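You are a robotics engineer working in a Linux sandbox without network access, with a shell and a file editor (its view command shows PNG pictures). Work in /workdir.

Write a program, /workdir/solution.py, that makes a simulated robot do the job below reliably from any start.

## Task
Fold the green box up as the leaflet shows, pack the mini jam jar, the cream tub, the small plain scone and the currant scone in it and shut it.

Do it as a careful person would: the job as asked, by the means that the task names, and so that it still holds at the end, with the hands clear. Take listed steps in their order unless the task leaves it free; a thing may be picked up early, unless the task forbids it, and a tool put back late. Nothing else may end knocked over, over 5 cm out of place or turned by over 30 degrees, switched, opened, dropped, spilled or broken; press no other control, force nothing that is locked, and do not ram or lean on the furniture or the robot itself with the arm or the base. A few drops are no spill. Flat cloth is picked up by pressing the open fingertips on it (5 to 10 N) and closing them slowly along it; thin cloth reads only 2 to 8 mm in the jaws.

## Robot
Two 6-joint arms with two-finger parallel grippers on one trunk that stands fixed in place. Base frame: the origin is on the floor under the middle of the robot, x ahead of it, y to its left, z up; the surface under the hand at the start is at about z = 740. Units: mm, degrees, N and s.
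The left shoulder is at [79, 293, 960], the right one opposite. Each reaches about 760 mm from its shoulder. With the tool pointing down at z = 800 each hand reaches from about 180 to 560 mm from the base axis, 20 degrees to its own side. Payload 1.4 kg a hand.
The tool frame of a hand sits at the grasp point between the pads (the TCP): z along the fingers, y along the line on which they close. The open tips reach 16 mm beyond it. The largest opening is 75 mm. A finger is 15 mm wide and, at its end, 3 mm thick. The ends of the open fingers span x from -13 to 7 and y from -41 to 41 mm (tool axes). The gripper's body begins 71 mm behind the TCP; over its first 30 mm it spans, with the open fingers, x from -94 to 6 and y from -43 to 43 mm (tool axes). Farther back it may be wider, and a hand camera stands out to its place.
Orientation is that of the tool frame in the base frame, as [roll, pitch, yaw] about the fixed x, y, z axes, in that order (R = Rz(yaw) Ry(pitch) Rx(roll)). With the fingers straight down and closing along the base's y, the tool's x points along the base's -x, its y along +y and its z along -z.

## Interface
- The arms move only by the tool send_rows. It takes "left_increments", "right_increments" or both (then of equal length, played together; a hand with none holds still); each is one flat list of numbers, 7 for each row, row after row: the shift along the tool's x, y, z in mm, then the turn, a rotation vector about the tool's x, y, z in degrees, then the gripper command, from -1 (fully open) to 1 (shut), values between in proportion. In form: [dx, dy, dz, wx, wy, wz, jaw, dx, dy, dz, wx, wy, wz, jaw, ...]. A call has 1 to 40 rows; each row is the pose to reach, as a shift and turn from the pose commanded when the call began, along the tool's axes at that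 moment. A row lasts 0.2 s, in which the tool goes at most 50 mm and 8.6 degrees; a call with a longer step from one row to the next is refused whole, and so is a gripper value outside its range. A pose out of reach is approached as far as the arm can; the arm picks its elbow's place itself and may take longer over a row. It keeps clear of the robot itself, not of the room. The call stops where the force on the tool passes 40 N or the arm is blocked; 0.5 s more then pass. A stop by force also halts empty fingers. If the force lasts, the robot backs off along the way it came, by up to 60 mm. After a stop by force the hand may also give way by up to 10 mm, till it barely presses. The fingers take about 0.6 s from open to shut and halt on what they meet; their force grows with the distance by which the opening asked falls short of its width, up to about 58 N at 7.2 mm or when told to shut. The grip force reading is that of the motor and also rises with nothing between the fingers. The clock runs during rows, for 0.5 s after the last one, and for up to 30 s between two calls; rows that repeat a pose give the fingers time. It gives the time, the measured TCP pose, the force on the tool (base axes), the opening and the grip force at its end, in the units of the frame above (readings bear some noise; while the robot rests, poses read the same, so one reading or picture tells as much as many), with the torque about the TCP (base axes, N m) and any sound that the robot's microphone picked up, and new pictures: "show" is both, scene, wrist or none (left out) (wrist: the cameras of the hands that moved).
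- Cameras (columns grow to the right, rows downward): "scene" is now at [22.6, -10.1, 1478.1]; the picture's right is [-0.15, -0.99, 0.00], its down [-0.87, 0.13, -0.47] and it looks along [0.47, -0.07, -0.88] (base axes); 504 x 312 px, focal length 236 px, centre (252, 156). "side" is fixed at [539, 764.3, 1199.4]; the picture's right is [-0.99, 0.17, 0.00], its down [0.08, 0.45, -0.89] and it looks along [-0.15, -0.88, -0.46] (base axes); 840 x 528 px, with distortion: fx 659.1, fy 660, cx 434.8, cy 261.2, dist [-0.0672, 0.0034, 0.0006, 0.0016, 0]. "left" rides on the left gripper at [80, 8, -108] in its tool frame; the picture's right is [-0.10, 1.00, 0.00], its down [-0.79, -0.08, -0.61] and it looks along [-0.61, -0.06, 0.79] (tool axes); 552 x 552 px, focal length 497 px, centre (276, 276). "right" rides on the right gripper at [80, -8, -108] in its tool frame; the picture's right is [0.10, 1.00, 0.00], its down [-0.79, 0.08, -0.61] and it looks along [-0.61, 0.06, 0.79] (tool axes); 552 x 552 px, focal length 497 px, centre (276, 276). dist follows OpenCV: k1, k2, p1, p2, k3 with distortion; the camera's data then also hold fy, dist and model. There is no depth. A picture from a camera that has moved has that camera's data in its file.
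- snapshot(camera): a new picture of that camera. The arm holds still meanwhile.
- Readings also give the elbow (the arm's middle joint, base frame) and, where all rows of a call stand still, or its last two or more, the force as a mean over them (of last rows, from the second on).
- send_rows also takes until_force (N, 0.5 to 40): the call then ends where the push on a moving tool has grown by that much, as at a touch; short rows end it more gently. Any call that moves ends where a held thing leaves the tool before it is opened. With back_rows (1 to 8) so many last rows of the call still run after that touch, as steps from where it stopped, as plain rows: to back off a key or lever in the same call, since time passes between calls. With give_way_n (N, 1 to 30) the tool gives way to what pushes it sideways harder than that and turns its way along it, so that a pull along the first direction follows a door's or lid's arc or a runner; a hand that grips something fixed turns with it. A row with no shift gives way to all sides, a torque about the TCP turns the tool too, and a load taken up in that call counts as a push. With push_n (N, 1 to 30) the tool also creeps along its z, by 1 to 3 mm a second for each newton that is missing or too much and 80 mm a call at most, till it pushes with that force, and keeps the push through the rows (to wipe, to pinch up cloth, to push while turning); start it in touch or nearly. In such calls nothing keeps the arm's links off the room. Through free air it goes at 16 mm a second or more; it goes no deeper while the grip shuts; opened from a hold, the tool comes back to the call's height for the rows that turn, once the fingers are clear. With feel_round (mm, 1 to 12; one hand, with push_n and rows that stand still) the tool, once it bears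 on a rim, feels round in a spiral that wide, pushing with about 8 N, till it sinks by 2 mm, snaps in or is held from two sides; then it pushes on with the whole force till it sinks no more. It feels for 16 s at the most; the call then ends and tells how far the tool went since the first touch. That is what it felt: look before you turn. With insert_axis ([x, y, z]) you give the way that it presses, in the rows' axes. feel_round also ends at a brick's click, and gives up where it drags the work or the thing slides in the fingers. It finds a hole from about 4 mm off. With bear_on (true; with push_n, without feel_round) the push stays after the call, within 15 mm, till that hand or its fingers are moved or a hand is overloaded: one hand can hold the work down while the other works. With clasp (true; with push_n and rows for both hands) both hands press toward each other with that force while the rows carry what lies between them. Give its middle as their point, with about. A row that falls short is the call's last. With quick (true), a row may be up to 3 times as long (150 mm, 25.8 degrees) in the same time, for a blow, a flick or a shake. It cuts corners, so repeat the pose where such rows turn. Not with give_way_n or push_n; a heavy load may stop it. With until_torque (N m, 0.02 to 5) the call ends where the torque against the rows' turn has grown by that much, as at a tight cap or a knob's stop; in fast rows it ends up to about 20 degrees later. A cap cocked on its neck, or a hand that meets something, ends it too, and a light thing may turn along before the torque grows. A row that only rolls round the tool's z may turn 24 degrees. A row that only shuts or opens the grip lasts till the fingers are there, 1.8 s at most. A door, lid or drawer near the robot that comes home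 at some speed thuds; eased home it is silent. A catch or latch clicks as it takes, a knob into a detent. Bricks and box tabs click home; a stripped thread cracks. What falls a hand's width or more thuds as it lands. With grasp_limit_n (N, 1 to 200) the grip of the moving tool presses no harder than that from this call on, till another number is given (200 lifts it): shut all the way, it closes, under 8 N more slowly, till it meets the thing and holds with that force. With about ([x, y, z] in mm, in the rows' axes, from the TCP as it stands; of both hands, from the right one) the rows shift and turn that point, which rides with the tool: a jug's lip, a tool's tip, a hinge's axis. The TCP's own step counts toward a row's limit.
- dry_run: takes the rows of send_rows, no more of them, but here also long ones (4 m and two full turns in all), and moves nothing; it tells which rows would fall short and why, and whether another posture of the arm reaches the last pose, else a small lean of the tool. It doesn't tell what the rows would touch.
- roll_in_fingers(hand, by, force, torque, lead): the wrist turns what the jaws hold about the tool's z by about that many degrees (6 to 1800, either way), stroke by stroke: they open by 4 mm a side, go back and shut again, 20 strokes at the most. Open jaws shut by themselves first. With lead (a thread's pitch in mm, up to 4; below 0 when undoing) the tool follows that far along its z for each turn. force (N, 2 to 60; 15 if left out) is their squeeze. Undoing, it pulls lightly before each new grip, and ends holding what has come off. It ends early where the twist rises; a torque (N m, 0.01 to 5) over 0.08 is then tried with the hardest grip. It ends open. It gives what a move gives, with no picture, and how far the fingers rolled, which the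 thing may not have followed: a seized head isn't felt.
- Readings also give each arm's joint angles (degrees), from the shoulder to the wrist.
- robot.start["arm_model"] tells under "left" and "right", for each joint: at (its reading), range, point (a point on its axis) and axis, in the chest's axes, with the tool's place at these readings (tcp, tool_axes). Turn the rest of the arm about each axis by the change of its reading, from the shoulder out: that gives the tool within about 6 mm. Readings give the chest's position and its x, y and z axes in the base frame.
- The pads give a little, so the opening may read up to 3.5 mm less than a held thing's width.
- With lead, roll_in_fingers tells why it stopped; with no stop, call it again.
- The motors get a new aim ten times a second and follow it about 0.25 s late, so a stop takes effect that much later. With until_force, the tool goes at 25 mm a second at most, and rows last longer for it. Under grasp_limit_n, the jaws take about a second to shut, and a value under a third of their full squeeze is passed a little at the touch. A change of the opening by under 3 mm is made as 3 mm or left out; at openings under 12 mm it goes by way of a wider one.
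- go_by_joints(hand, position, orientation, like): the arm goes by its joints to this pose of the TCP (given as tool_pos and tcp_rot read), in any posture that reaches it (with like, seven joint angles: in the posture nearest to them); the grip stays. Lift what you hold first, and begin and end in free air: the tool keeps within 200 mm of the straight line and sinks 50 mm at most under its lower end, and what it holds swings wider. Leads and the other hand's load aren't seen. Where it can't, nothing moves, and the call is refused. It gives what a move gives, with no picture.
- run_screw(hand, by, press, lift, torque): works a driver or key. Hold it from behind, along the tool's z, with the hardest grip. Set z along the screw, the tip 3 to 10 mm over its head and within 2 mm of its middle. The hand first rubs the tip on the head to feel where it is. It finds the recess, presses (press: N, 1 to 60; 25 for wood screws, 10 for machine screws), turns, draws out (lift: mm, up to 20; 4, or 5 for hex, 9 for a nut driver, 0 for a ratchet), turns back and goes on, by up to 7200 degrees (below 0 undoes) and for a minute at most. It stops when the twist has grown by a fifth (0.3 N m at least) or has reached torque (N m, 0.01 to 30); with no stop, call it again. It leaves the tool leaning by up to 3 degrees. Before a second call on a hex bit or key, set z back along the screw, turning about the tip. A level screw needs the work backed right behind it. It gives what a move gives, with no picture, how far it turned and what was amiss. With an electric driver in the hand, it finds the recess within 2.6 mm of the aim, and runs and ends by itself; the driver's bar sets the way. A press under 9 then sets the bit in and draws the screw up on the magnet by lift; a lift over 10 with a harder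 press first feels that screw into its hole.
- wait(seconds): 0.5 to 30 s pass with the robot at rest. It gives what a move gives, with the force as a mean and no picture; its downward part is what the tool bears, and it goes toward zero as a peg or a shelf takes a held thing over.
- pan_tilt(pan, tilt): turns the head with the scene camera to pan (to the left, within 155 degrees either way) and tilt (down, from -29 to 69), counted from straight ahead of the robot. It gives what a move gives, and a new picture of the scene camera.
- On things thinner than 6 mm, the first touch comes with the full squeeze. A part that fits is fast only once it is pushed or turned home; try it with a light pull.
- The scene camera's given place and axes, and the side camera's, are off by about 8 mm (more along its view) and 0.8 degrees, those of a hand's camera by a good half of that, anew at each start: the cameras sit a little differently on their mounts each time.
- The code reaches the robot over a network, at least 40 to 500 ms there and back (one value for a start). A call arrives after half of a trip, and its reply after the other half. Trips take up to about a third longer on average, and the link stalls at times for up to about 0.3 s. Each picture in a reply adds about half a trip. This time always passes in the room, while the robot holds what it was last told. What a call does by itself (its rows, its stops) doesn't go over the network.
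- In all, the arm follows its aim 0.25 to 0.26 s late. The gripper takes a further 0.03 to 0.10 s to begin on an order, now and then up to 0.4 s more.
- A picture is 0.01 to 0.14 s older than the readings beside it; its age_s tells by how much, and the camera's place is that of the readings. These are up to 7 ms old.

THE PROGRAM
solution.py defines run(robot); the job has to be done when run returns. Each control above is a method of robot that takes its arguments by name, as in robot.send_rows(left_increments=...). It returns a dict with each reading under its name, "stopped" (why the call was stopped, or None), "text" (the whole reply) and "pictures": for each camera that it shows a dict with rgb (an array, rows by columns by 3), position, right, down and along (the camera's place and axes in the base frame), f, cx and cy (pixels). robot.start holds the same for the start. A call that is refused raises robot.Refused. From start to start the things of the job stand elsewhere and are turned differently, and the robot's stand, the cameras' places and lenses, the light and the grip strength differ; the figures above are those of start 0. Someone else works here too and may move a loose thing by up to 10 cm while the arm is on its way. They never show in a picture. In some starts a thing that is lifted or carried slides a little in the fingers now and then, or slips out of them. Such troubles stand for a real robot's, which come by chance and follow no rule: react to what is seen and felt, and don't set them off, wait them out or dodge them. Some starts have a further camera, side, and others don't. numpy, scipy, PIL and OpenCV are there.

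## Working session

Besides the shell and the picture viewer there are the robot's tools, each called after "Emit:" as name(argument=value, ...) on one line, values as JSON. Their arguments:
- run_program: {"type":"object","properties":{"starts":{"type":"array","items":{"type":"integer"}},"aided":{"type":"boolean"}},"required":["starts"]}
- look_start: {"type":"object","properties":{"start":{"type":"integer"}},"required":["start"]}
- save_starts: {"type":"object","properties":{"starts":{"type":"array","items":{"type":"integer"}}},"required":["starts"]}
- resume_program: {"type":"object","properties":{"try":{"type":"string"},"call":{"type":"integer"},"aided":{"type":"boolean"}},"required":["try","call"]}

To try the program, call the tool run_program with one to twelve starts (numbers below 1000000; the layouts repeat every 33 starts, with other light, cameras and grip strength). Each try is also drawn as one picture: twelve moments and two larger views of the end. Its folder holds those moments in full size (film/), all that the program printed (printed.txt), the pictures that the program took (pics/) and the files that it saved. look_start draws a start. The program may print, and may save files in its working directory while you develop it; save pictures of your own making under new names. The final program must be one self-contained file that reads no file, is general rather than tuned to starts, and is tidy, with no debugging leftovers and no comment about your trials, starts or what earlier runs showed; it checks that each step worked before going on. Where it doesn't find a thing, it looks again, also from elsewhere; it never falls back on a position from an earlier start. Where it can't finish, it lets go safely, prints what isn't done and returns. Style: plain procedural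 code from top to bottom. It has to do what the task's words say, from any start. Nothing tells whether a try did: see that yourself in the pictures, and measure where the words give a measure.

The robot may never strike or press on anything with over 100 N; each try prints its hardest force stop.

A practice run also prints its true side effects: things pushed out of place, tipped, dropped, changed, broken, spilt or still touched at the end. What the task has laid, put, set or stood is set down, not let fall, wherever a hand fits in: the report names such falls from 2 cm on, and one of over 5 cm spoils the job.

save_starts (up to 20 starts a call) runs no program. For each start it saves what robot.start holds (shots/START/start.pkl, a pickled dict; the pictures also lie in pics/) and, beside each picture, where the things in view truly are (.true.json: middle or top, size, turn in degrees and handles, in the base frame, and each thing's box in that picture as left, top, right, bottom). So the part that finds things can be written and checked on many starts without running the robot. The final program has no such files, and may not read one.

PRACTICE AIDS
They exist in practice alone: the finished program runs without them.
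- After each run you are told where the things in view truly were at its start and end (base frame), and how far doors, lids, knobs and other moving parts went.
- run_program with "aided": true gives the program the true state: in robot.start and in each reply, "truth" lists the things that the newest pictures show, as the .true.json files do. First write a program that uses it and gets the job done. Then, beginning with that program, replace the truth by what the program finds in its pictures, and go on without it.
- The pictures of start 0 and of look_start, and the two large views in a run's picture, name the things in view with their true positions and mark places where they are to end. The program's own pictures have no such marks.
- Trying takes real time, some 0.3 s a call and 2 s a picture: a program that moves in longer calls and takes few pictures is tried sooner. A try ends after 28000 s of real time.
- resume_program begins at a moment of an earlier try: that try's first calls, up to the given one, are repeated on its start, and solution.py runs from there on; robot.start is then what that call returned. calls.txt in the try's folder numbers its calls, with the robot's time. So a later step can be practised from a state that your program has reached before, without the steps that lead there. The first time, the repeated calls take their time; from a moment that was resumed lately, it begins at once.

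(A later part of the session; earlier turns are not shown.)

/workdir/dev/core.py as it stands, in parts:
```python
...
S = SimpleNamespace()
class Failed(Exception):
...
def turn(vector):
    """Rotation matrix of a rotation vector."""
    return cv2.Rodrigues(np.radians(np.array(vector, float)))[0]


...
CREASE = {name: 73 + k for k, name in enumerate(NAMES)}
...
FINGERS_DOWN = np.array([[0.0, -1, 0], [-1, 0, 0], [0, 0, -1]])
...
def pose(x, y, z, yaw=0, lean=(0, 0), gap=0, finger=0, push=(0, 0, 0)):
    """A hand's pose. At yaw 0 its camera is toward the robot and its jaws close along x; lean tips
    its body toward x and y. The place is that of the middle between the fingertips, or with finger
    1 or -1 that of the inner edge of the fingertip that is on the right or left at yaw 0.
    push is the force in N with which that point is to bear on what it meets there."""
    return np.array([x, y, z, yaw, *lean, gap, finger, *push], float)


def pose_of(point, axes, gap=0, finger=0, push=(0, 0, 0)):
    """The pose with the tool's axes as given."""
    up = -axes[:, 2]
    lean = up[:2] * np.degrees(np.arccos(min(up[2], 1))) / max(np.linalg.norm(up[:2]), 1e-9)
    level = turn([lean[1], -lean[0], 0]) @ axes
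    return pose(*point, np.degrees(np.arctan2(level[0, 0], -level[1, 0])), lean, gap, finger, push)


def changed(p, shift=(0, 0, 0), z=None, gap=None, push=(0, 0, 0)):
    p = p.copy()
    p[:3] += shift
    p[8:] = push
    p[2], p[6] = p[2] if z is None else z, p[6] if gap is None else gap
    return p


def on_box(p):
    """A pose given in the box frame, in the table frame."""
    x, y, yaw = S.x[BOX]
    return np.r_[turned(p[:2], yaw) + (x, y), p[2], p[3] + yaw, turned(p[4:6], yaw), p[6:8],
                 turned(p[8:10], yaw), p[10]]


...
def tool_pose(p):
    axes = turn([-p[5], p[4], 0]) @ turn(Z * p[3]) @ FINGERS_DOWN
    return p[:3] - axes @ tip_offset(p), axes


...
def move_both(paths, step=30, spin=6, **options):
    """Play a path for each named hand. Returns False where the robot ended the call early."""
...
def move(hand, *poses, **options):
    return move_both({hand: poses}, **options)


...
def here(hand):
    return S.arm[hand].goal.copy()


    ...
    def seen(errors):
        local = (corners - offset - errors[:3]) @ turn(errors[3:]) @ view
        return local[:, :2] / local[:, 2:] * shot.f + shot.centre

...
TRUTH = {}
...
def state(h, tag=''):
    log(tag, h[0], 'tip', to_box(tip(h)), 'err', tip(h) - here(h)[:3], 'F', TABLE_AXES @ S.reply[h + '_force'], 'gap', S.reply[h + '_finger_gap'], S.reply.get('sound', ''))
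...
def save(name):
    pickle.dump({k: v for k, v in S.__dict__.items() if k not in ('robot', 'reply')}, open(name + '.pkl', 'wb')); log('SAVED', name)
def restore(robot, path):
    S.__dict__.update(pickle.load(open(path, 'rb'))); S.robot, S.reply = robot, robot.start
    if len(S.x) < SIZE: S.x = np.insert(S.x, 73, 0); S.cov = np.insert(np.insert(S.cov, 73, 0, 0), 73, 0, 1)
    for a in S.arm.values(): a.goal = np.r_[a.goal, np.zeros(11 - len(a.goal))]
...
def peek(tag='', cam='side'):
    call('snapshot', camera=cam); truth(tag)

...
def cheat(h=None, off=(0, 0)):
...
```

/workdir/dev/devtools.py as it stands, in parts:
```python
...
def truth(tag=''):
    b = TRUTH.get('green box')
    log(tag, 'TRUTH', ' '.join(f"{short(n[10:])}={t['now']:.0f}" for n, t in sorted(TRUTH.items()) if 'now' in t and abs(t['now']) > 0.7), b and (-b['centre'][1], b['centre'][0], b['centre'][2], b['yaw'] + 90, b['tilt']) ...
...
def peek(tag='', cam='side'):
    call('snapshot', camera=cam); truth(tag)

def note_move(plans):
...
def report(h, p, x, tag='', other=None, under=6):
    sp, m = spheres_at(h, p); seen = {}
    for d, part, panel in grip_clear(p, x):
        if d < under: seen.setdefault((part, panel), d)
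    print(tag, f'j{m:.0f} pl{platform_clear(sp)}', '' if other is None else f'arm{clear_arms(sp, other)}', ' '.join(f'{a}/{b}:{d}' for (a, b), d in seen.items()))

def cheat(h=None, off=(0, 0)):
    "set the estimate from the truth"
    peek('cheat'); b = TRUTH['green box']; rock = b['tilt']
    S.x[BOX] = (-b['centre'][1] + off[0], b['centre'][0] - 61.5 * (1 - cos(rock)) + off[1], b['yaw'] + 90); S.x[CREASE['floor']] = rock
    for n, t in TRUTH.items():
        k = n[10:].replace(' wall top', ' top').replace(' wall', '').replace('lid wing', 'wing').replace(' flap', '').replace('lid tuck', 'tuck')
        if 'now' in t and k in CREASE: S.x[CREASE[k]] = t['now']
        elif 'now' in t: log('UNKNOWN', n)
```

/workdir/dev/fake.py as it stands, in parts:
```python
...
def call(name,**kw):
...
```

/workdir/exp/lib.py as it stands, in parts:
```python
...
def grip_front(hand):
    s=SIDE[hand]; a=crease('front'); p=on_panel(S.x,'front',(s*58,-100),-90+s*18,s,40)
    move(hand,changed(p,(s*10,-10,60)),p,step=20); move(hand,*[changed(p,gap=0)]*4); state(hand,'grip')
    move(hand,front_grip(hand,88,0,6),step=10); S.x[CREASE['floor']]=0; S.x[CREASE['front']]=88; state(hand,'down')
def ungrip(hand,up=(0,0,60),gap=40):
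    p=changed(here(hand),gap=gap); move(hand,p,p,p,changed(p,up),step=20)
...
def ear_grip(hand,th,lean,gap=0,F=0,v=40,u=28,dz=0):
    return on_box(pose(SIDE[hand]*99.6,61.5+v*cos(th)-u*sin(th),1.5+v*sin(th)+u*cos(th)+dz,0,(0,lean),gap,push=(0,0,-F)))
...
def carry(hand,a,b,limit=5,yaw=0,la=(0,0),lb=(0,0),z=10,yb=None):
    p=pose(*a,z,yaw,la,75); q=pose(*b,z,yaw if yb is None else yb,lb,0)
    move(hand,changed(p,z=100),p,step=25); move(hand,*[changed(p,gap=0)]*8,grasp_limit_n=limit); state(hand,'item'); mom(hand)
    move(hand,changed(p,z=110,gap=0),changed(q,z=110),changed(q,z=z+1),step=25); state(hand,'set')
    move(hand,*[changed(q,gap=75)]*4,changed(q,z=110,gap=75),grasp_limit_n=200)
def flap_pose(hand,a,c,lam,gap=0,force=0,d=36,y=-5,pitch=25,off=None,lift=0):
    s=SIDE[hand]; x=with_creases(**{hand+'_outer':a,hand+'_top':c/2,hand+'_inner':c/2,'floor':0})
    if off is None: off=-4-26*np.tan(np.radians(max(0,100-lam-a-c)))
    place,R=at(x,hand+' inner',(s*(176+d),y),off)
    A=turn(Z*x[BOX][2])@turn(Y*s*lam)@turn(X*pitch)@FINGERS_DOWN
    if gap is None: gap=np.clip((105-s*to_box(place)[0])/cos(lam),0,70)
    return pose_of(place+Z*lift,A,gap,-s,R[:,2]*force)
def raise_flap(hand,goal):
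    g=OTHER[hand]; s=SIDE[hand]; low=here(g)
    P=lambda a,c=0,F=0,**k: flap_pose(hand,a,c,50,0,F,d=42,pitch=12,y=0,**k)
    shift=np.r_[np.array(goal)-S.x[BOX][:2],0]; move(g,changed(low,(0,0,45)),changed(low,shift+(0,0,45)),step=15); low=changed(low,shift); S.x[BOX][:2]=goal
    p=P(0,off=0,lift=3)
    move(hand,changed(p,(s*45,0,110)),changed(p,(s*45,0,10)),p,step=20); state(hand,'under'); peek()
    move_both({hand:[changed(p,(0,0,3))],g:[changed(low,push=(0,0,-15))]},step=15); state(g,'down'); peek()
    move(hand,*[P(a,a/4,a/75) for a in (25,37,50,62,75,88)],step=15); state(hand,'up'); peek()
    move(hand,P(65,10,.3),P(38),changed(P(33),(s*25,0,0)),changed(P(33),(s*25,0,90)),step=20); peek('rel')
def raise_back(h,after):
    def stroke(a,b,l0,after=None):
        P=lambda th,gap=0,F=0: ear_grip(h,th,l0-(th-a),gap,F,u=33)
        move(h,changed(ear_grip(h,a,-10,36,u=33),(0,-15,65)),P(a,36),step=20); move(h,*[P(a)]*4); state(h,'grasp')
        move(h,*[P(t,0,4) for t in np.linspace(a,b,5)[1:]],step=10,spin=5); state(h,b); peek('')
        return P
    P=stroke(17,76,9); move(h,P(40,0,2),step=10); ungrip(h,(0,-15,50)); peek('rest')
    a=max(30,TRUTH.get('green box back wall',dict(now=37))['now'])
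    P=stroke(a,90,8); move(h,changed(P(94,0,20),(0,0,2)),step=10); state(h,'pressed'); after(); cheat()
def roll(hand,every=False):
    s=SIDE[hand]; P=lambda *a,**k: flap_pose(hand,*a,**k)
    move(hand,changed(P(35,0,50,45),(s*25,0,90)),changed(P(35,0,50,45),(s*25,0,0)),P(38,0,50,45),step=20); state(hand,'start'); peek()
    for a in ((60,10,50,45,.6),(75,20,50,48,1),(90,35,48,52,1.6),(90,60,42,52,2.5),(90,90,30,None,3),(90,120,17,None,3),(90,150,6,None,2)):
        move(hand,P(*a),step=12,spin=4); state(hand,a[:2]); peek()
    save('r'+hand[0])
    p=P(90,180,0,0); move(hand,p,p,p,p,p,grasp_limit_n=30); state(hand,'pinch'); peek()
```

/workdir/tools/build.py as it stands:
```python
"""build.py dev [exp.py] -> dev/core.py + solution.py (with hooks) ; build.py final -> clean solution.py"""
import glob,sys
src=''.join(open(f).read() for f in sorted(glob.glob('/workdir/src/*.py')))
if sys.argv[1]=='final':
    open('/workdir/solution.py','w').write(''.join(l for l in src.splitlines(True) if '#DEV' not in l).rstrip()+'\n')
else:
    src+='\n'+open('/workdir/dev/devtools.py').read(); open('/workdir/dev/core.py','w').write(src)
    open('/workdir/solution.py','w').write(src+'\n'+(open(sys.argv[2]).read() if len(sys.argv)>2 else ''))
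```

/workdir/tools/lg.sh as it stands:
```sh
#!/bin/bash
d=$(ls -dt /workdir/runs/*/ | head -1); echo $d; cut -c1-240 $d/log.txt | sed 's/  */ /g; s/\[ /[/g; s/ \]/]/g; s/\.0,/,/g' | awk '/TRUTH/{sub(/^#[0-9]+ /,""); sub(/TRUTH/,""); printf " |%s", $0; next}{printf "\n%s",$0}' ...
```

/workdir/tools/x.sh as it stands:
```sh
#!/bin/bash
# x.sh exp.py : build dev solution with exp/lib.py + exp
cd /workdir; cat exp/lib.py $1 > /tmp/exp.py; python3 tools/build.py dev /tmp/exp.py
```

```bash
cd /workdir; tools/lg.sh | cut -c1-300
```

```text
/workdir/runs/047_start2/
 |cheat  Fr=88 lBaEa=91 lFrEa=95 rBaEa=90 rFrEa=95 rTo=1 (31, 380, 741, 0, 0)
#190 under r tip [220.2 0.6 4.6] err [2.2 0.6 0.1] F [2.9 2.6 -0.2] gap 0.0  | Fr=69 lBaEa=91 lFrEa=95 rBaEa=90 rFrEa=95 rOu=2 rTo=1 (28, 376, 766, 0, 20)
#192 down l tip [-68.4 -61. 36.7] err [-12.4 -10.1 -3.3] F [-2.7 -1.6 18.5] gap 2.2  | Fr=90 lBaEa=91 lFrEa=95 rFrEa=95 rIn=3 rOu=5 rTo=3 (21, 372, 742, 1, 0)
#194 up r tip [93. -0.6 114.1] err [-1. -0.6 -0.8] F [1.3 2.6 0.6] gap 0.0  | Fr=90 lBaEa=91 lFrEa=95 rBaEa=90 rFrEa=95 rIn=6 rOu=85 rTo=7 (21, 372, 742, 1, 0) |rel  Ba=19 Fr=90 lBaEa=91 lFrEa=95 rFrEa=95 rIn=1 rTo=1 (21, 372, 742, 1, 0)
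#197 SAVED a |cheat  Fr=89 lBaEa=91 lFrEa=95 rFrEa=95 rIn=1 rOu=40 rTo=1 (22, 375, 760, 1, 17)
#202 item l tip [-305.1 -4.7 6.9] err [-1. -0.7 -3.1] F [-0.3 -0.7 2.] gap 38.2 
#202 M [110. -20. 30.] grip 7.1
#203 set l tip [-278.1 191.6 9.6] err [0.6 -1. -1.4] F [-0.1 0. 1.3] gap 38.2  |parked  lBaEa=91 rFrEa=95 rIn=1 rOu=40 rTo=1 (22, 375, 760, 1, 17)
#207 grip r tip [57.8 -47.9 75.5] err [-0.2 -2.6 1.1] F [0.5 0. 0.7] gap 0.0 
#208 down r tip [68.4 -73.7 29.9] err [10.6 -10.7 -10.1] F [-2.7 3. -0.7] gap 0.0  |cheat  Fr=90 lBaEa=91 lFrEa=95 rFrEa=95 rIn=1 rOu=40 rTo=1 (17, 396, 761, 5, 18)
#209 SAVED b
#211 under l tip [-217.4 0.2 5.4] err [0.6 0.3 0.9] F [0.3 -1.5 3.] gap 0.0  | Fr=90 lBaEa=91 lFrEa=95 rFrEa=95 rOu=40 rTo=1 (17, 396, 761, 5, 18)
#213 down r tip [84.1 -118.6 16.] err [30. -28.3 -24.] F [-1.1 1.9 1.6] gap 0.0  | Fr=90 lBaEa=91 lFrEa=95 rFrEa=95 rOu=40 rTo=1 (17, 396, 761, 5, 18)
#215 up l tip [-93.2 -1.9 114.3] err [0.9 -1.8 -0.6] F [-0.5 -2.8 -1.2] gap 0.0  | Ba=20 Fr=89 lBaEa=91 lFrEa=95 lIn=2 lOu=5 lTo=3 rFrEa=94 rOu=39 (125, 414, 780, 8, 19) |rel  Fr=89 lFrEa=95 rFrEa=94 rOu=39 (118, 411, 754, 8, 12) |cheat  Fr=89 lFrEa=95 rFrEa=94 rOu=39 (118, 411, 754, 8, 12)
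#219 SAVED c
                   ~~~~~~~~~^^^^^^^^^^^^^^^^^^^^^^^^^
  File "solution.py", line 369, in plan_rows
    raise Failed(f"the {hand} hand does not reach {p[:3].round()}")
<run_path>.Failed: the left hand does not reach [  7. 474.  94.]
```

```bash
cd /workdir
python3 - <<'E'
s=open('exp/lib.py').read()
s=s.replace("move_both({hand:[changed(p,(0,0,3))],g:[changed(low,push=(0,0,-15))]},step=15)","move(g,changed(low),changed(low,push=(0,0,-12)),step=12)")
a=s.index("def raise_back"); b=s.index("def roll(")
s=s[:a]+'''def stroke(h,a,b,l0):
    P=lambda th,gap=0,F=0: ear_grip(h,th,l0-(th-a),gap,F,u=33)
    move(h,changed(ear_grip(h,a,-12,36,u=33),(0,-15,70)),P(a,36),step=20); move(h,*[P(a)]*4); state(h,'grasp')
    move(h,*[P(t,0,4) for t in np.linspace(a,b,5)[1:]],step=10,spin=5); state(h,b); peek('')
    return P
def back_now(d): return max(d-8,TRUTH.get('green box back wall',dict(now=d))['now'])
'''+s[b:]
s=s.replace("move(hand,changed(p,(s*10,-10,60)),p,step=20)","move(hand,changed(p,z=190),changed(p,-60*tool_pose(p)[1][:,2]),p,step=20)")
open('exp/lib.py','w').write(s)
E
cat > exp/e7.py <<'E'
def run(robot):
    restore(robot,'/workdir/runs/047_start2/a.pkl'); cheat(); h='right'
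    P=stroke(h,17,72,5); move(h,P(38,0,2),step=10); ungrip(h,(0,-15,50)); peek('rest','right')
    P=stroke(h,back_now(35),90,5); move(h,P(47,0,2),step=10); ungrip(h,(0,-15,70)); peek('rest','right')
    move('right',changed(here(h),z=170),pose(260,330,190,20,(10,-10),40))
    ungrip('left',(-20,0,70)); cheat()
    carry('left',(-282,363),(-260,560),4,0,(0,0),(0,-15)); cheat(); save('a')
    grip_front('right'); cheat(); save('b')
    raise_flap('left',(10,370)); cheat(); save('c'); h='left'
    P=stroke(h,back_now(45),90,0); move(h,changed(P(94,0,20),(0,0,2)),step=10); state(h,'pressed')
    ungrip('right',(20,0,90)); move('right',changed(here('right'),(120,0,40))); cheat(); save('d')
    roll('right'); save('e')
    ungrip('right',(0,-20,60),30); peek('rel'); save('f')
E
tools/x.sh exp/e7.py; python3 dev/fake.py
```

```text
fake ok 256
```

Emit:
resume_program(try="047_start2", call=197, aided=true)

```text
start 2: the program ran to its end; ended at 464 s after 65 calls; force stops 0; side effects: tea box left back ear is still touched; tea box right inner is still touched; tea box left front ear is still touched; picture: runs/048_start2/film.png
truly, at the start (base frame, mm): green box middle [388.0, -44.0, 742.0], turned -90.0 degrees; mini jam jar middle [568.0, -282.0, 761.0], turned -25.0 degrees; green box inside top [392.0, -44.0, 743.0], turned -90.0 degrees; cream tub middle [515.0, -431.0, 757.0], turned -10.0 degrees; small plain scone middle [658.0, 192.0, 758.0], turned 87.0 degrees; currant scone middle [363.0, 282.0, 758.0], turned 44.0 degrees; green box right front ear middle [295.0, -171.0, 742.0], turned to -0.0 degrees (shut 90.0, open 0.0); green box left front ear middle [295.0, 84.0, 742.0], turned to -0.0 degrees (shut 90.0, open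 0.0); green box right outer wall middle [389.0, -180.0, 742.0], turned to 0.0 degrees (shut 90.0, open 0.0); green box right wall top middle [389.0, -216.0, 742.0], turned to -0.0 degrees (shut 90.0, open 0.0); green box right inner wall middle [389.0, -252.0, 742.0], turned to -0.0 degrees (shut 90.0, open 0.0); green box front wall middle [294.0, -44.0, 742.0], turned to -0.0 degrees (shut 90.0, open 0.0); green box left outer wall middle [388.0, 93.0, 742.0], turned to 0.0 degrees (shut 90.0, open 0.0); green box right back ear middle [482.0, -171.0, 742.0], turned to -0.0 degrees (shut 90.0, open 0.0); green box left wall top middle [388.0, 129.0, 742.0], turned to -0.0 degrees (shut 90.0, open 0.0); green box left inner wall middle [388.0, 165.0, 742.0], turned to -0.0 degrees (shut 90.0, open 0.0)
truly, at the end (base frame, mm): green box middle [341.0, -4.0, 742.0], turned -98.0 degrees; mini jam jar middle [579.0, -227.0, 761.0], turned -31.0 degrees; green box inside top [345.0, -4.0, 743.0], turned -98.0 degrees; cream tub middle [515.0, -431.0, 757.0], turned -10.0 degrees; small plain scone middle [658.0, 192.0, 758.0], turned 87.0 degrees; currant scone middle [554.0, 257.0, 758.0], turned 42.0 degrees; green box right inner wall middle [325.0, -110.0, 831.0], turned to 10.6 degrees (shut 90.0, open 0.0); green box left back ear middle [391.0, 86.0, 777.0], turned to 98.1 degrees (shut 90.0, open 0.0); green box left outer wall middle [358.0, 123.0, 764.0], turned to 41.8 degrees (shut 90.0, open 0.0); green box right wall top middle [322.0, -133.0, 804.0], turned to 58.4 degrees (shut 90.0, open 0.0); green box left front ear middle [321.0, 98.0, 773.0], turned to 94.5 degrees (shut 90.0, open 0.0); green box left wall top middle [362.0, 150.0, 788.0],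 turned to 1.2 degrees (shut 90.0, open 0.0); green box right lid wing middle [400.0, -130.0, 868.0], turned to 1.2 degrees (shut 90.0, open 0.0); green box right outer wall middle [324.0, -121.0, 771.0], turned to 63.2 degrees (shut 90.0, open 0.0); green box right back ear middle [364.0, -106.0, 777.0], turned to 92.9 degrees (shut 90.0, open 0.0); green box right front ear middle [294.0, -96.0, 773.0], turned to 94.7 degrees (shut 90.0, open 0.0)
truly, parts that move: green box right front ear turns from 90 (shut) to 0 (open) degrees: -0 at the start, -0 to 95 on the way, 94.7 at the end; green box left front ear turns from 90 (shut) to 0 (open) degrees: -0 at the start, -0 to 96.5 on the way, 94.5 at the end; green box right outer wall turns from 90 (shut) to 0 (open) degrees: 0 at the start, 0 to 90.6 on the way, 63.2 at the end; green box right wall top turns from 90 (shut) to 0 (open) degrees: -0 at the start, -0 to 78.7 on the way, 58.4 at the end; green box right inner wall turns from 90 (shut) to 0 (open) degrees: -0 at the start, -0 to 21.7 on the way, 10.6 at the end; green box front wall turns from 90 (shut) to 0 (open) degrees: -0 at the start, -0 to 92.2 on the way, 92.2 at the end; green box left outer wall turns from 90 (shut) to 0 (open) degrees: 0 at the start, 0 to 88.5 on the way, 41.8 at the end; green box right back ear turns from 90 (shut) to 0 (open) degrees: -0 at the start, -0 to 92.9 on the way, 92.9 at the end
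```

```bash
cd /workdir; tools/lg.sh | cut -c1-260
```

```text
/workdir/runs/048_start2/
 |cheat  Ba=19 Fr=90 lBaEa=91 lFrEa=95 rFrEa=95 rIn=1 rTo=1 (21, 372, 742, 1, 0)
#200 grasp r tip [98. 92.4 47.2] err [-1.6 2.3 2.5] F [0.5 -1.9 0.9] gap 2.0 
#201 72 r tip [98.4 45.4 49.3] err [-1.3 2.9 -0.4] F [-2.6 5.4 0.] gap 2.0  | Fr=92 lBaEa=91 lFrEa=95 rBaEa=88 rFrEa=95 rIn=1 rOu=41 rTo=1 (21, 371, 743, 1, 1) |rest  Fr=90 lFrEa=95 rBaEa=89 rFrEa=95 rIn=1 rOu=41 rTo=1 (22, 371, 742, 1, 0)
#207 grasp r tip [98.7 76.3 55.8] err [-1. 1. 4.3] F [0.2 -2.8 -0.1] gap 2.0 
#208 90 r tip [98.5 28.9 40.5] err [-1.1 0.4 -1.] F [-0.9 2.7 4.2] gap 2.0  | Fr=91 lBaEa=91 lFrEa=95 rBaEa=89 rFrEa=95 rIn=1 rOu=41 rTo=1 (22, 371, 742, 1, 1) |rest  Fr=90 lBaEa=91 lFrEa=95 rBaEa=89 rFrEa=95 rIn=1 rOu=41 rTo=1 (22, 371, 742, 1, 0) |cheat  Ba=
#217 item l tip [-304.6 -4.3 7.6] err [-0.5 -1.6 -2.4] F [-0.6 -1.4 1.9] gap 42.8 
#217 M [10. -30. 10.] grip 2.6
#218 set l tip [-278.4 194. 11.7] err [0.3 0.1 0.7] F [0.3 2.1 1.3] gap 39.2  |cheat  lBaEa=91 rIn=1 rOu=41 rTo=1 (22, 371, 741, 1, 0)
#220 SAVED a
#222 grip r tip [58.1 -61.7 39.4] err [0.1 0.4 -0.6] F [0.7 0.9 2.3] gap 2.2 
#223 down r tip [58.7 -62.2 39.2] err [0.7 0.6 -0.8] F [-1.9 2.3 10.2] gap 2.2  |cheat  Ba=34 Fr=88 lFrEa=95 rBaEa=89 rFrEa=95 rIn=1 rOu=40 rTo=1 (20, 361, 742, 1, 0)
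#224 SAVED b
#226 under l tip [-222.8 2.4 2.6] err [-4.9 2.3 -1.9] F [-4.6 1.7 -0.3] gap 0.0  | Fr=69 lFrEa=95 lOu=1 rBaEa=89 rFrEa=95 rIn=1 rOu=40 rTo=1 (18, 364, 765, 1, 20)
#228 down r tip [67.4 -59.2 39.1] err [7.4 -6.2 -0.9] F [2.5 -0.8 14.5] gap 2.2  | Fr=89 lFrEa=95 lIn=3 lOu=5 lTo=3 rBaEa=89 rFrEa=95 rIn=1 rOu=40 rTo=1 (18, 364, 742, 0, 0)
#230 up l tip [-93.3 -1.9 112.9] err [0.7 -1.9 -2.] F [-1.2 -2.8 1.] gap 0.0  | Fr=89 lBaEa=91 lFrEa=95 lIn=6 lOu=88 lTo=6 rFrEa=95 rIn=1 rOu=40 rTo=1 (18, 364, 742, 0, 0) |rel  Ba=32 Fr=89 lFrEa=95 lIn=1 lTo=1 rBaEa=89 rFrEa=95 rIn=1 rOu=40 rTo=1 (18, 364, 74
#234 SAVED c
#236 grasp l tip [-101.1 73.4 53.7] err [-1.5 -0.2 1.8] F [-0.6 -2.1 0.2] gap 2.2 
#237 90 l tip [-103.4 28.2 36.4] err [-3.8 -0.3 -5.1] F [0. 3. 2.1] gap 2.2  | Fr=90 lBaEa=90 lFrEa=95 lIn=1 lOu=43 lTo=1 rBaEa=89 rFrEa=95 rOu=40 (18, 363, 743, 1, 1)
#239 pressed l tip [-102.7 26. 39.1] err [-3.1 0.2 -2.] F [-1. 1.8 1.2] gap 2.2  |cheat  Ba=85 Fr=92 lBaEa=90 lFrEa=95 lIn=1 lOu=42 lTo=1 rIn=1 (18, 363, 745, 1, 4)
#242 SAVED d
#243 start r tip [193.8 -7.1 61.2] err [-0.9 -2.1 0.3] F [2.2 1.3 -1.6] gap 43.4  | Ba=85 lBaEa=90 lFrEa=95 lIn=1 lOu=42 lTo=1 rIn=1 rOu=40 rTo=1 (18, 362, 746, 0, 4)
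#245 (60, 10) r tip [154.3 -5.5 96.7] err [-0.9 -0.5 -0.5] F [2. 2.6 -1.8] gap 43.4  | lBaEa=90 lFrEa=95 lIn=1 lOu=42 lTo=1 rFrEa=95 rIn=1 rOu=61 rTo=1 (19, 362, 746, 0, 4)
#247 (75, 20) r tip [120.7 -7.4 107.2] err [-1. -2.4 -0.9] F [1.7 2.3 -1.8] gap 46.3  | lBaEa=90 lFrEa=96 lIn=1 lOu=42 lTo=1 rBaEa=89 rFrEa=95 rIn=2 rOu=79 rTo=2 (18, 362, 746, 0, 4)
#249 (90, 35) r tip [86.1 -7.2 101.9] err [2.2 -2.1 -3.8] F [1.9 1.1 1.7] gap 52.0  | lBaEa=98 lFrEa=96 lOu=42 lTo=1 rBaEa=92 rFrEa=95 rIn=6 rOu=90 rTo=7 (7, 349, 746, -8, 4)
#251 (90, 60) r tip [78.8 -3.2 91.1] err [8. 1.9 -3.7] F [6.3 -1.3 3.5] gap 52.0  | lBaEa=99 lFrEa=96 lOu=42 lTo=1 rBaEa=93 rFrEa=95 rIn=10 rWi=-4 rOu=91 rTo=19 (3, 350, 745, -7, 4)
#253 (90, 90) r tip [67.3 0.8 79.2] err [4.6 5.8 3.] F [5.7 -4.3 7.4] gap 49.0  | lBaEa=99 lFrEa=96 lOu=42 lTo=1 rBaEa=93 rFrEa=95 rIn=13 rWi=-4 rOu=90 rTo=67 (1, 350, 745, -7, 3)
#255 (90, 120) r tip [64.3 4.5 72.7] err [-0.2 9.5 16.4] F [6.4 -5.8 15.1] gap 41.6  | lBaEa=98 lFrEa=96 lIn=1 lOu=42 lTo=1 rBaEa=93 rFrEa=95 rIn=22 rWi=-2 rOu=90 rTo=71 (-1, 347, 741, -5, 0)
#257 (90, 150) r tip [65.6 9.7 72.2] err [-10. 14.5 32.1] F [5.8 -8.3 21.8] gap 30.1  | lBaEa=97 lFrEa=95 lIn=1 lOu=42 lTo=1 rBaEa=93 rFrEa=95 rIn=14 rWi=1 rOu=88 rTo=79 (-3, 350, 741, -3, 0)
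#258 SAVED rr
#259 pinch r tip [75.4 15.7 72.6] err [-17.5 20.4 41.1] F [4.3 -8.4 24.2] gap 1.1  | lBaEa=96 lFrEa=94 lIn=1 lOu=42 lTo=1 rBaEa=93 rFrEa=95 rIn=13 rWi=1 rOu=88 rTo=78 (-2, 351, 742, -3, 0)
#260 SAVED e |rel  lBaEa=98 lFrEa=94 lOu=42 lTo=1 rBaEa=93 rFrEa=95 rIn=11 rWi=1 rOu=63 rTo=58 (4, 341, 742, -8, 0)
#262 SAVED f
```

```bash
cd /workdir; ls runs/048_start2/pics | grep png | tail -12; python3 - <<'E'
import cv2,glob,numpy as np
fs=sorted(glob.glob('runs/048_start2/pics/*side.png'))[-7:-1]
ims=[cv2.resize(cv2.imread(f)[130:370,330:570],None,fx=2.4,fy=2.4,interpolation=cv2.INTER_CUBIC) for f in fs]
cv2.imwrite('view/a.png',np.vstack([np.hstack(ims[:3]),np.hstack(ims[3:])]))
E
```

```text
293_side.png
297_side.png
299_side.png
301_side.png
304_side.png
306_side.png
308_side.png
310_side.png
312_side.png
314_side.png
316_side.png
318_side.png
```

View /workdir/view/a.png

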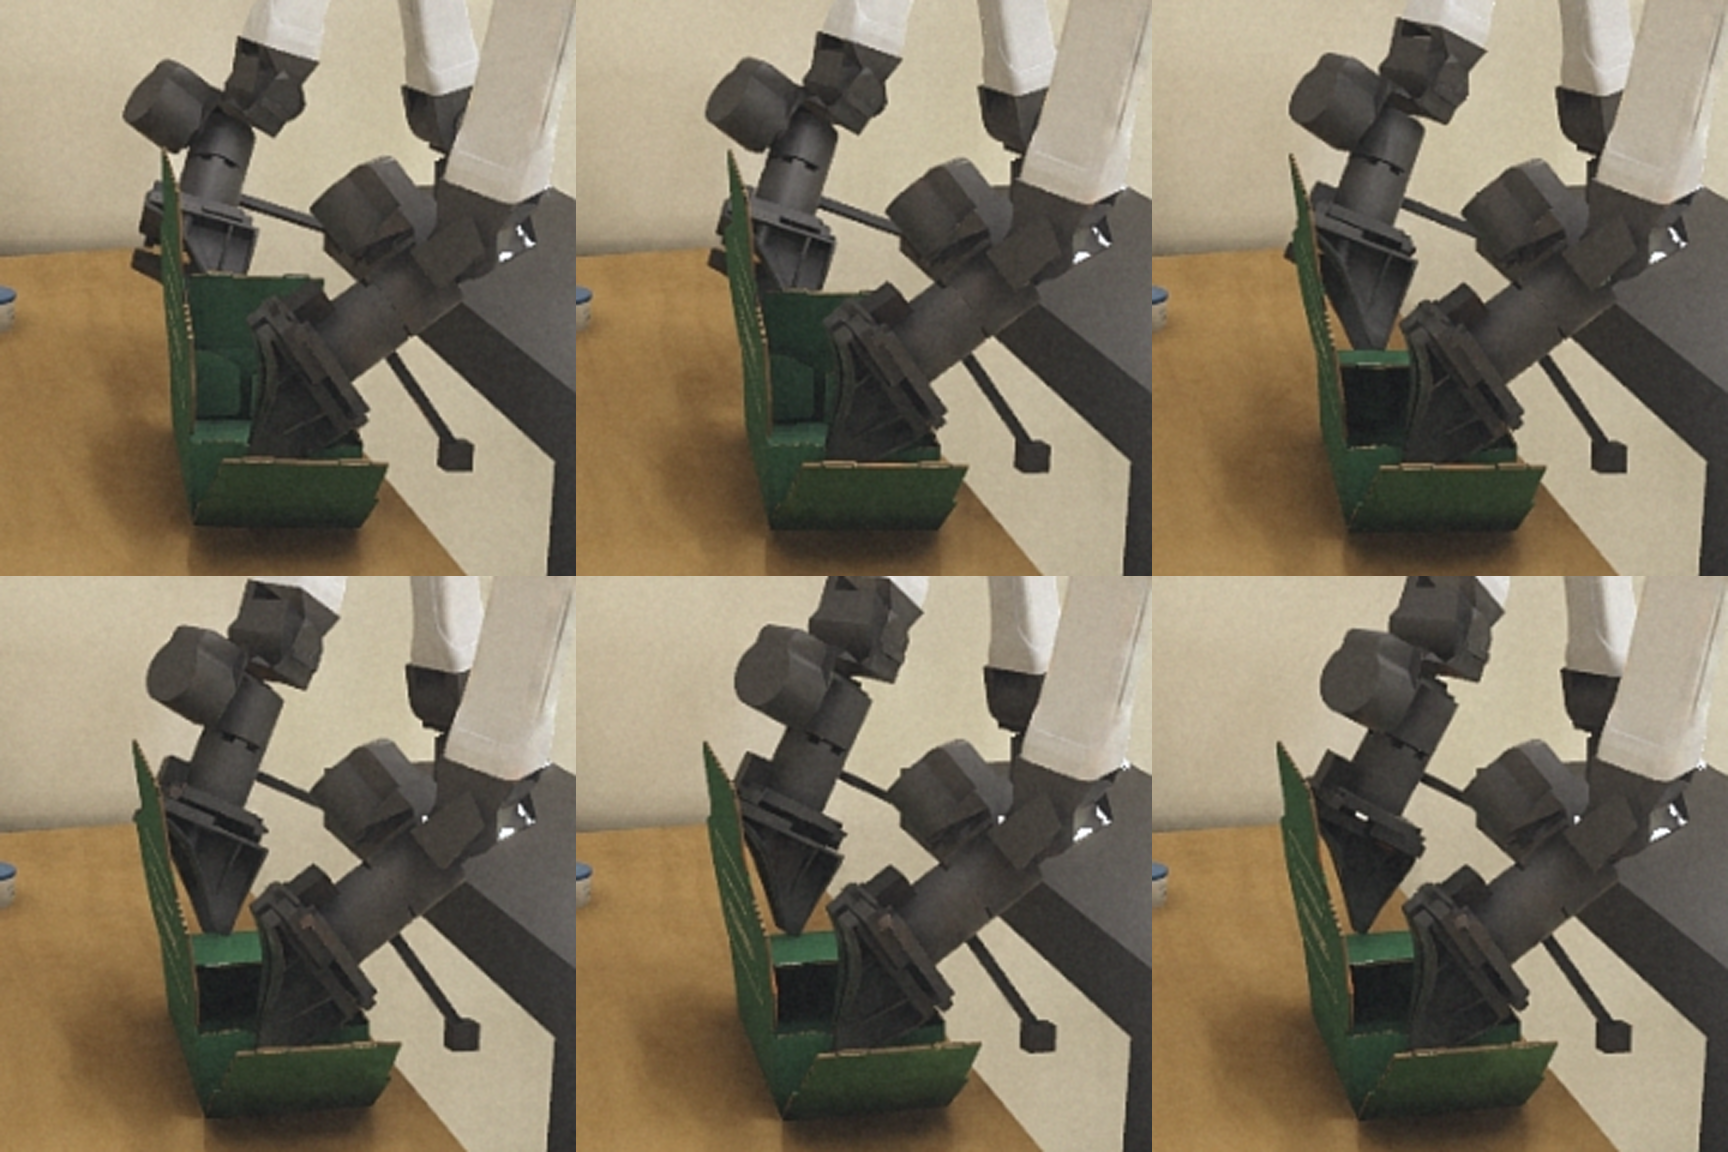

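```bash
cd /workdir; python3 - <<'E'
s=open('dev/devtools.py').read()
s=s.replace("""    call('snapshot', camera=cam); truth(tag)
""","""    seen = {}
    for c in cam.split('+'): call('snapshot', camera=c); seen.update(TRUTH)
    TRUTH.update(seen); truth(tag)
""").replace("peek('cheat')","peek('cheat', 'side+scene')")
open('dev/devtools.py','w').write(s)
s=open('exp/lib.py').read()
s=s.replace("d=36,y=-5,pitch=25","d=36,y=-5,pitch=32").replace("state(hand,a[:2]); peek()","state(hand,a[:2]); peek('','side+scene')")
s=s.replace("((60,10,50,45,.6),(75,20,50,48,1),(90,35,48,52,1.6),(90,60,42,52,2.5),(90,90,30,None,3),(90,120,17,None,3),(90,150,6,None,2))","((65,4,50,45,.6),(90,25,48,52,2),(90,60,42,52,3),(90,90,30,None,3.2),(90,120,17,None,3.5),(90,150,6,None,3))")
s=s.replace("hand+'_top':c/2,hand+'_inner':c/2","hand+'_top':min(max(c/2,c-13),90),hand+'_inner':c-min(max(c/2,c-13),90)")
open('exp/lib.py','w').write(s)
E
cat > exp/e7.py <<'E'
def run(robot):
    restore(robot,'/workdir/runs/048_start2/d.pkl'); S.x[CREASE['floor']]=0; h='left'
    move(h,ear_grip(h,88,-53,0,0,u=33),step=10); peek('eased','side+scene')
    move(h,ear_grip(h,88,-53,0,20,u=33),step=10); state(h,'pressed'); cheat()
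    g='right'; P=lambda y,z: on_box(pose(60,y,z,30,(10,-10),0))
    move(g,P(-45,130),P(-45,58),P(-63,58),P(-63,58),P(-50,58),P(-50,130),step=15); cheat(); save('d')
    roll('right'); save('e')
    ungrip('right',(0,-20,60),30); peek('rel'); save('f')
E
tools/x.sh exp/e7.py; python3 dev/fake.py
```

```text
fake ok 271
```

Emit:
resume_program(try="048_start2", call=242, aided=true)

```text
start 2: the program ran to its end; ended at 476 s after 33 calls; force stops 0; side effects: tea box left back ear is still touched; tea box right inner is still touched; tea box left front ear is still touched; picture: runs/049_start2/film.png
truly, at the start (base frame, mm): green box middle [388.0, -44.0, 742.0], turned -90.0 degrees; mini jam jar middle [568.0, -282.0, 761.0], turned -25.0 degrees; green box inside top [392.0, -44.0, 743.0], turned -90.0 degrees; cream tub middle [515.0, -431.0, 757.0], turned -10.0 degrees; small plain scone middle [658.0, 192.0, 758.0], turned 87.0 degrees; currant scone middle [363.0, 282.0, 758.0], turned 44.0 degrees; green box right front ear middle [295.0, -171.0, 742.0], turned to -0.0 degrees (shut 90.0, open 0.0); green box left front ear middle [295.0, 84.0, 742.0], turned to -0.0 degrees (shut 90.0, open 0.0); green box right outer wall middle [389.0, -180.0, 742.0], turned to 0.0 degrees (shut 90.0, open 0.0); green box right wall top middle [389.0, -216.0, 742.0], turned to -0.0 degrees (shut 90.0, open 0.0); green box right inner wall middle [389.0, -252.0, 742.0], turned to -0.0 degrees (shut 90.0, open 0.0); green box front wall middle [294.0, -44.0, 742.0], turned to -0.0 degrees (shut 90.0, open 0.0); green box left outer wall middle [388.0, 93.0, 742.0], turned to 0.0 degrees (shut 90.0, open 0.0); green box right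 back ear middle [482.0, -171.0, 742.0], turned to -0.0 degrees (shut 90.0, open 0.0); green box left wall top middle [388.0, 129.0, 742.0], turned to -0.0 degrees (shut 90.0, open 0.0); green box left inner wall middle [388.0, 165.0, 742.0], turned to -0.0 degrees (shut 90.0, open 0.0)
truly, at the end (base frame, mm): green box middle [356.0, -18.0, 742.0], turned -88.0 degrees; mini jam jar middle [579.0, -227.0, 761.0], turned -31.0 degrees; green box inside top [360.0, -18.0, 743.0], turned -88.0 degrees; cream tub middle [515.0, -431.0, 757.0], turned -10.0 degrees; small plain scone middle [658.0, 192.0, 758.0], turned 87.0 degrees; currant scone middle [554.0, 257.0, 758.0], turned 42.0 degrees; green box left back ear middle [391.0, 84.0, 776.0], turned to 89.3 degrees (shut 90.0, open 0.0); green box left outer wall middle [353.0, 110.0, 764.0], turned to 41.9 degrees (shut 90.0, open 0.0); green box right inner wall middle [359.0, -132.0, 817.0], turned to 56.1 degrees (shut 90.0, open 0.0); green box left front ear middle [315.0, 78.0, 776.0], turned to 96.5 degrees (shut 90.0, open 0.0); green box left wall top middle [352.0, 138.0, 788.0], turned to 1.2 degrees (shut 90.0, open 0.0); green box right wall top middle [360.0, -161.0, 798.0], turned to 42.7 degrees (shut 90.0, open 0.0); green box right front ear middle [320.0, -119.0, 777.0], turned to 87.8 degrees (shut 90.0, open 0.0); green box left inner wall middle [351.0, 163.0, 813.0], turned to 1.3 degrees (shut 90.0, open 0.0); green box right outer wall middle [359.0, -141.0, 769.0], turned to 52.2 degrees (shut 90.0, open 0.0); green box left lid wing middle [429.0, 102.0, 867.0], turned to 0.0 degrees (shut 90.0, open 0.0)
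truly, parts that move: green box right front ear turns from 90 (shut) to 0 (open) degrees: -0 at the start, -0 to 102.4 on the way, 87.8 at the end; green box left front ear turns from 90 (shut) to 0 (open) degrees: -0 at the start, -0 to 96.5 on the way, 96.5 at the end; green box right outer wall turns from 90 (shut) to 0 (open) degrees: 0 at the start, 0 to 91.8 on the way, 52.2 at the end; green box right wall top turns from 90 (shut) to 0 (open) degrees: -0 at the start, -0 to 78.8 on the way, 42.7 at the end; green box right inner wall turns from 90 (shut) to 0 (open) degrees: -0 at the start, -0 to 106.2 on the way, 56.1 at the end; green box front wall turns from 90 (shut) to 0 (open) degrees: -0 at the start, -0 to 92.2 on the way, 82 at the end; green box left outer wall turns from 90 (shut) to 0 (open) degrees: 0 at the start, 0 to 88.5 on the way, 41.9 at the end; green box right back ear turns from 90 (shut) to 0 (open) degrees: -0 at the start, -0 to 105.7 on the way, 91.5 at the end
```

```bash
cd /workdir; tools/lg.sh | cut -c1-260
```

```text
/workdir/runs/049_start2/
 |eased  Ba=80 Fr=89 lBaEa=90 lFrEa=95 lIn=1 lOu=42 lTo=1 rIn=1 (19, 361, 746, 0, 4)
#246 STOP None ["left hand out of reach, approached as far as the arm can: row 5 (row 5: the arm would meet the robot's body; short by 16.0 mm and 3.0 degrees)"]
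#246 pressed l tip [-105.7 21.3 33.6] err [0. 0. 0.] F [-0.3 -0.8 13.5] gap 2.2  |cheat  Ba=83 Fr=89 lBaEa=88 lFrEa=95 lIn=1 lOu=42 lTo=1 rIn=1 (18, 357, 742, 2, 0) |cheat  Ba=83 Fr=82 lBaEa=89 lFrEa=96 lIn=1 lOu=42 lTo=1 rFrEa=95 (18, 356, 742, 2, 0)
#251 SAVED d
#252 start r tip [193.6 -6. 60.7] err [-1.2 -1.1 -0.3] F [4.2 1.5 -3.2] gap 45.0  | Ba=83 lBaEa=89 lFrEa=96 lIn=1 lOu=42 lTo=1 rIn=1 rOu=39 rTo=1 (18, 356, 742, 2, 0)
#254 (65, 4) r tip [150.6 -4.4 100.8] err [0.1 0.6 1.2] F [0.7 2.1 -2.4] gap 45.0  | lBaEa=89 lFrEa=96 lIn=1 lOu=42 lTo=1 rFrEa=95 rIn=1 rOu=64 rTo=2 (18, 356, 742, 2, 0)
#257 (90, 25) r tip [90.3 -8.3 107.6] err [0.1 -3.3 -0.7] F [2.4 1.4 -1.9] gap 51.8  | lBaEa=89 lFrEa=96 lIn=1 lOu=42 lTo=1 rBaEa=97 rFrEa=95 rIn=8 rOu=91 rTo=10 (18, 356, 742, 2, 0)
#260 (90, 60) r tip [69.3 -7. 92.1] err [0.2 -2. -1.4] F [3.3 -1.1 3.8] gap 52.0  | lBaEa=89 lFrEa=96 lIn=1 lOu=42 lTo=1 rBaEa=106 rFrEa=102 rIn=13 rOu=92 rTo=42 (18, 356, 741, 2, 0)
#263 (90, 90) r tip [62.3 -6.8 70.] err [1.6 -1.8 -3.] F [2.1 -1.4 2.6] gap 52.0  | lBaEa=89 lFrEa=96 lIn=1 lOu=42 lTo=1 rBaEa=105 rFrEa=102 rIn=14 rOu=92 rTo=79 (18, 356, 741, 2, 0)
#266 (90, 120) r tip [68.3 -5.6 51.1] err [4.9 -0.4 -1.8] F [3.1 -1.6 3.9] gap 43.7  | lBaEa=89 lFrEa=96 lIn=1 lOu=42 lTo=1 rBaEa=94 rFrEa=93 rIn=57 rOu=90 rTo=76 (18, 356, 741, 2, 0)
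#269 (90, 150) r tip [77.7 -3.5 40.3] err [2.5 1.6 1.9] F [0.6 -2.1 2.8] gap 30.2  | lBaEa=89 lFrEa=96 lIn=1 lOu=42 lTo=1 rBaEa=89 rFrEa=89 rIn=77 rOu=88 rTo=75 (18, 356, 741, 2, 0)
#271 SAVED rr
#272 pinch r tip [93.4 -3.6 36.9] err [0.8 1.4 5.4] F [5. -1.6 5.1] gap 12.1  | lBaEa=89 lFrEa=96 lIn=1 lOu=42 lTo=1 rBaEa=92 rFrEa=92 rIn=106 rOu=90 rTo=69 (18, 356, 741, 2, 0)
#273 SAVED e |rel  lBaEa=89 lFrEa=96 lIn=1 lOu=42 lTo=1 rFrEa=88 rIn=56 rOu=52 rTo=43 (18, 356, 742, 2, 0)
#275 SAVED f
```

```bash
cd /workdir
cat > exp/e7.py <<'E'
def run(robot):
    restore(robot,'/workdir/runs/049_start2/rr.pkl'); h='right'
    W=lambda z,gap,pitch=45,y=18,F=0: on_box(pose_of((100,y,z),turn(X*pitch)@FINGERS_DOWN,gap,0,(0,0,-F)))
    p=here(h); place,axes=tool_pose(p); p[:3]=place+axes@(2,0,16); p[7]=0; S.arm[h].goal=p
    move(h,W(36,18,36,3),W(30,17),step=10,spin=4); state(h,'loose'); peek()
    move(h,W(18,17),step=6); state(h,'18'); peek()
    move(h,W(13,17),W(13,17,F=12),step=6); state(h,'12N'); peek()
    move(h,W(13,17,F=24),step=6); state(h,'24N'); peek()
    move(h,*[W(13,0,F=24)]*5,grasp_limit_n=30); state(h,'pinch'); peek()
    move(h,*[W(13,0,F=24)]*5,grasp_limit_n=200); state(h,'pinch'); peek('','side+scene'); save('e')
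    move(h,W(14,0),W(14,40),W(14,40),W(14,40),step=10); state(h,'open'); peek('','side+scene+right')
E
tools/x.sh exp/e7.py; python3 dev/fake.py
```

```text
fake ok 288
```

Emit:
resume_program(try="049_start2", call=271, aided=true)

```text
start 2: the program ran to its end; ended at 488 s after 17 calls; force stops 0; side effects: tea box left back ear is still touched; tea box right side is still touched; tea box left front ear is still touched; tea box right roll is still touched; picture: runs/050_start2/film.png
truly, at the start (base frame, mm): green box middle [388.0, -44.0, 742.0], turned -90.0 degrees; mini jam jar middle [568.0, -282.0, 761.0], turned -25.0 degrees; green box inside top [392.0, -44.0, 743.0], turned -90.0 degrees; cream tub middle [515.0, -431.0, 757.0], turned -10.0 degrees; small plain scone middle [658.0, 192.0, 758.0], turned 87.0 degrees; currant scone middle [363.0, 282.0, 758.0], turned 44.0 degrees; green box right front ear middle [295.0, -171.0, 742.0], turned to -0.0 degrees (shut 90.0, open 0.0); green box left front ear middle [295.0, 84.0, 742.0], turned to -0.0 degrees (shut 90.0, open 0.0); green box right outer wall middle [389.0, -180.0, 742.0], turned to 0.0 degrees (shut 90.0, open 0.0); green box right wall top middle [389.0, -216.0, 742.0], turned to -0.0 degrees (shut 90.0, open 0.0); green box right inner wall middle [389.0, -252.0, 742.0], turned to -0.0 degrees (shut 90.0, open 0.0); green box front wall middle [294.0, -44.0, 742.0], turned to -0.0 degrees (shut 90.0, open 0.0); green box left outer wall middle [388.0, 93.0, 742.0], turned to 0.0 degrees (shut 90.0, open 0.0); green box right back ear middle [482.0, -171.0, 742.0], turned to -0.0 degrees (shut 90.0, open 0.0); green box left wall top middle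 [388.0, 129.0, 742.0], turned to -0.0 degrees (shut 90.0, open 0.0); green box left inner wall middle [388.0, 165.0, 742.0], turned to -0.0 degrees (shut 90.0, open 0.0)
truly, at the end (base frame, mm): green box middle [359.0, -16.0, 741.0], turned -87.0 degrees; mini jam jar middle [579.0, -227.0, 761.0], turned -31.0 degrees; green box inside top [363.0, -16.0, 743.0], turned -87.0 degrees; cream tub middle [515.0, -431.0, 757.0], turned -10.0 degrees; small plain scone middle [658.0, 192.0, 758.0], turned 87.0 degrees; currant scone middle [554.0, 257.0, 758.0], turned 42.0 degrees; green box right inner wall middle [364.0, -112.0, 777.0], turned to 108.7 degrees (shut 90.0, open 0.0); green box right outer wall middle [365.0, -120.0, 775.0], turned to 89.8 degrees (shut 90.0, open 0.0); green box left back ear middle [391.0, 86.0, 776.0], turned to 88.2 degrees (shut 90.0, open 0.0); green box right front ear middle [327.0, -118.0, 776.0], turned to 89.6 degrees (shut 90.0, open 0.0); green box left outer wall middle [352.0, 112.0, 764.0], turned to 41.9 degrees (shut 90.0, open 0.0); green box right wall top middle [365.0, -116.0, 809.0], turned to 69.9 degrees (shut 90.0, open 0.0); green box left front ear middle [316.0, 79.0, 776.0], turned to 95.2 degrees (shut 90.0, open 0.0); green box left wall top middle [351.0, 138.0, 788.0], turned to 1.2 degrees (shut 90.0, open 0.0); green box left inner wall middle [349.0, 164.0, 813.0], turned to 1.2 degrees (shut 90.0, open 0.0); green box left lid wing middle [429.0, 104.0, 867.0], turned to 0.0 degrees (shut 90.0, open 0.0)
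truly, parts that move: green box right front ear turns from 90 (shut) to 0 (open) degrees: -0 at the start, -0 to 102.4 on the way, 89.6 at the end; green box left front ear turns from 90 (shut) to 0 (open) degrees: -0 at the start, -0 to 96.1 on the way, 95.2 at the end; green box right outer wall turns from 90 (shut) to 0 (open) degrees: 0 at the start, 0 to 91.8 on the way, 89.8 at the end; green box right wall top turns from 90 (shut) to 0 (open) degrees: -0 at the start, -0 to 78.8 on the way, 69.9 at the end; green box right inner wall turns from 90 (shut) to 0 (open) degrees: -0 at the start, -0 to 110 on the way, 108.7 at the end; green box front wall turns from 90 (shut) to 0 (open) degrees: -0 at the start, -0 to 92.2 on the way, 82 at the end; green box left outer wall turns from 90 (shut) to 0 (open) degrees: 0 at the start, 0 to 42.5 on the way, 41.9 at the end; green box right back ear turns from 90 (shut) to 0 (open) degrees: -0 at the start, -0 to 105.7 on the way, 89.5 at the end
```

```bash
cd /workdir; tools/lg.sh | cut -c1-260
```

```text
/workdir/runs/050_start2/
#272 loose r tip [93.4 14.3 29.6] err [-6.5 -3.9 -0.4] F [-0.4 -0.3 3.] gap 17.5  | lBaEa=88 lFrEa=95 lIn=1 lOu=42 lTo=1 rBaEa=90 rFrEa=89 rIn=100 rOu=89 rTo=69 (17, 359, 741, 3, 0)
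#274 18 r tip [93.1 18.8 21.6] err [-6.9 0.6 3.6] F [-2.4 0.9 3.7] gap 17.5  | lBaEa=88 lFrEa=95 lIn=1 lOu=42 lTo=1 rBaEa=90 rFrEa=89 rIn=102 rOu=89 rTo=69 (17, 359, 741, 3, 0)
#276 12N r tip [92.9 16.9 17.5] err [-7.1 -1.3 4.5] F [0.5 0.2 19.5] gap 17.5  | lBaEa=88 lFrEa=95 lIn=1 lOu=42 lTo=1 rBaEa=89 rFrEa=90 rIn=99 rOu=89 rTo=73 (17, 359, 741, 3, 0)
#278 STOP None ["right hand out of reach, approached as far as the arm can: row 1 (row 1: the arm would meet the robot's body; short by 11.0 mm and 2.0 degrees)"]
#278 24N r tip [93.9 17.4 17.2] err [0. 0. 0.] F [0.6 -0.4 18.3] gap 17.5  | lBaEa=88 lFrEa=95 lIn=1 lOu=42 lTo=1 rBaEa=89 rFrEa=90 rIn=97 rOu=89 rTo=75 (17, 359, 741, 3, 0)
#280 STOP None ["right hand out of reach, approached as far as the arm can: row 1 (row 1: the arm would meet the robot's body; short by 28.0 mm and 5.0 degrees)"]
#280 pinch r tip [92.6 16.4 17.] err [0. 0. 0.] F [2.6 -1.4 21.4] gap 14.9  | lBaEa=88 lFrEa=95 lIn=1 lOu=42 lTo=1 rBaEa=90 rFrEa=91 rIn=101 rOu=90 rTo=72 (17, 359, 741, 3, 0)
#282 STOP None ["right hand out of reach, approached as far as the arm can: row 1 (row 1: the arm would meet the robot's body; short by 28.0 mm and 5.0 degrees)"]
#282 pinch r tip [94.4 16. 17.3] err [0. 0. 0.] F [0.9 -0.6 19.8] gap 8.5  | lBaEa=88 lFrEa=95 lIn=1 lOu=42 lTo=1 rBaEa=90 rFrEa=90 rIn=110 rOu=90 rTo=70 (16, 359, 741, 3, 0)
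#284 SAVED e
#285 open r tip [85. 15.4 16.5] err [-14.9 -3.1 2.5] F [-3.6 -4.2 24.7] gap 39.1  | lBaEa=88 lFrEa=95 lIn=1 lOu=42 lTo=1 rBaEa=90 rFrEa=90 rIn=109 rOu=90 rTo=70 (16, 359, 741, 3, 0)
```

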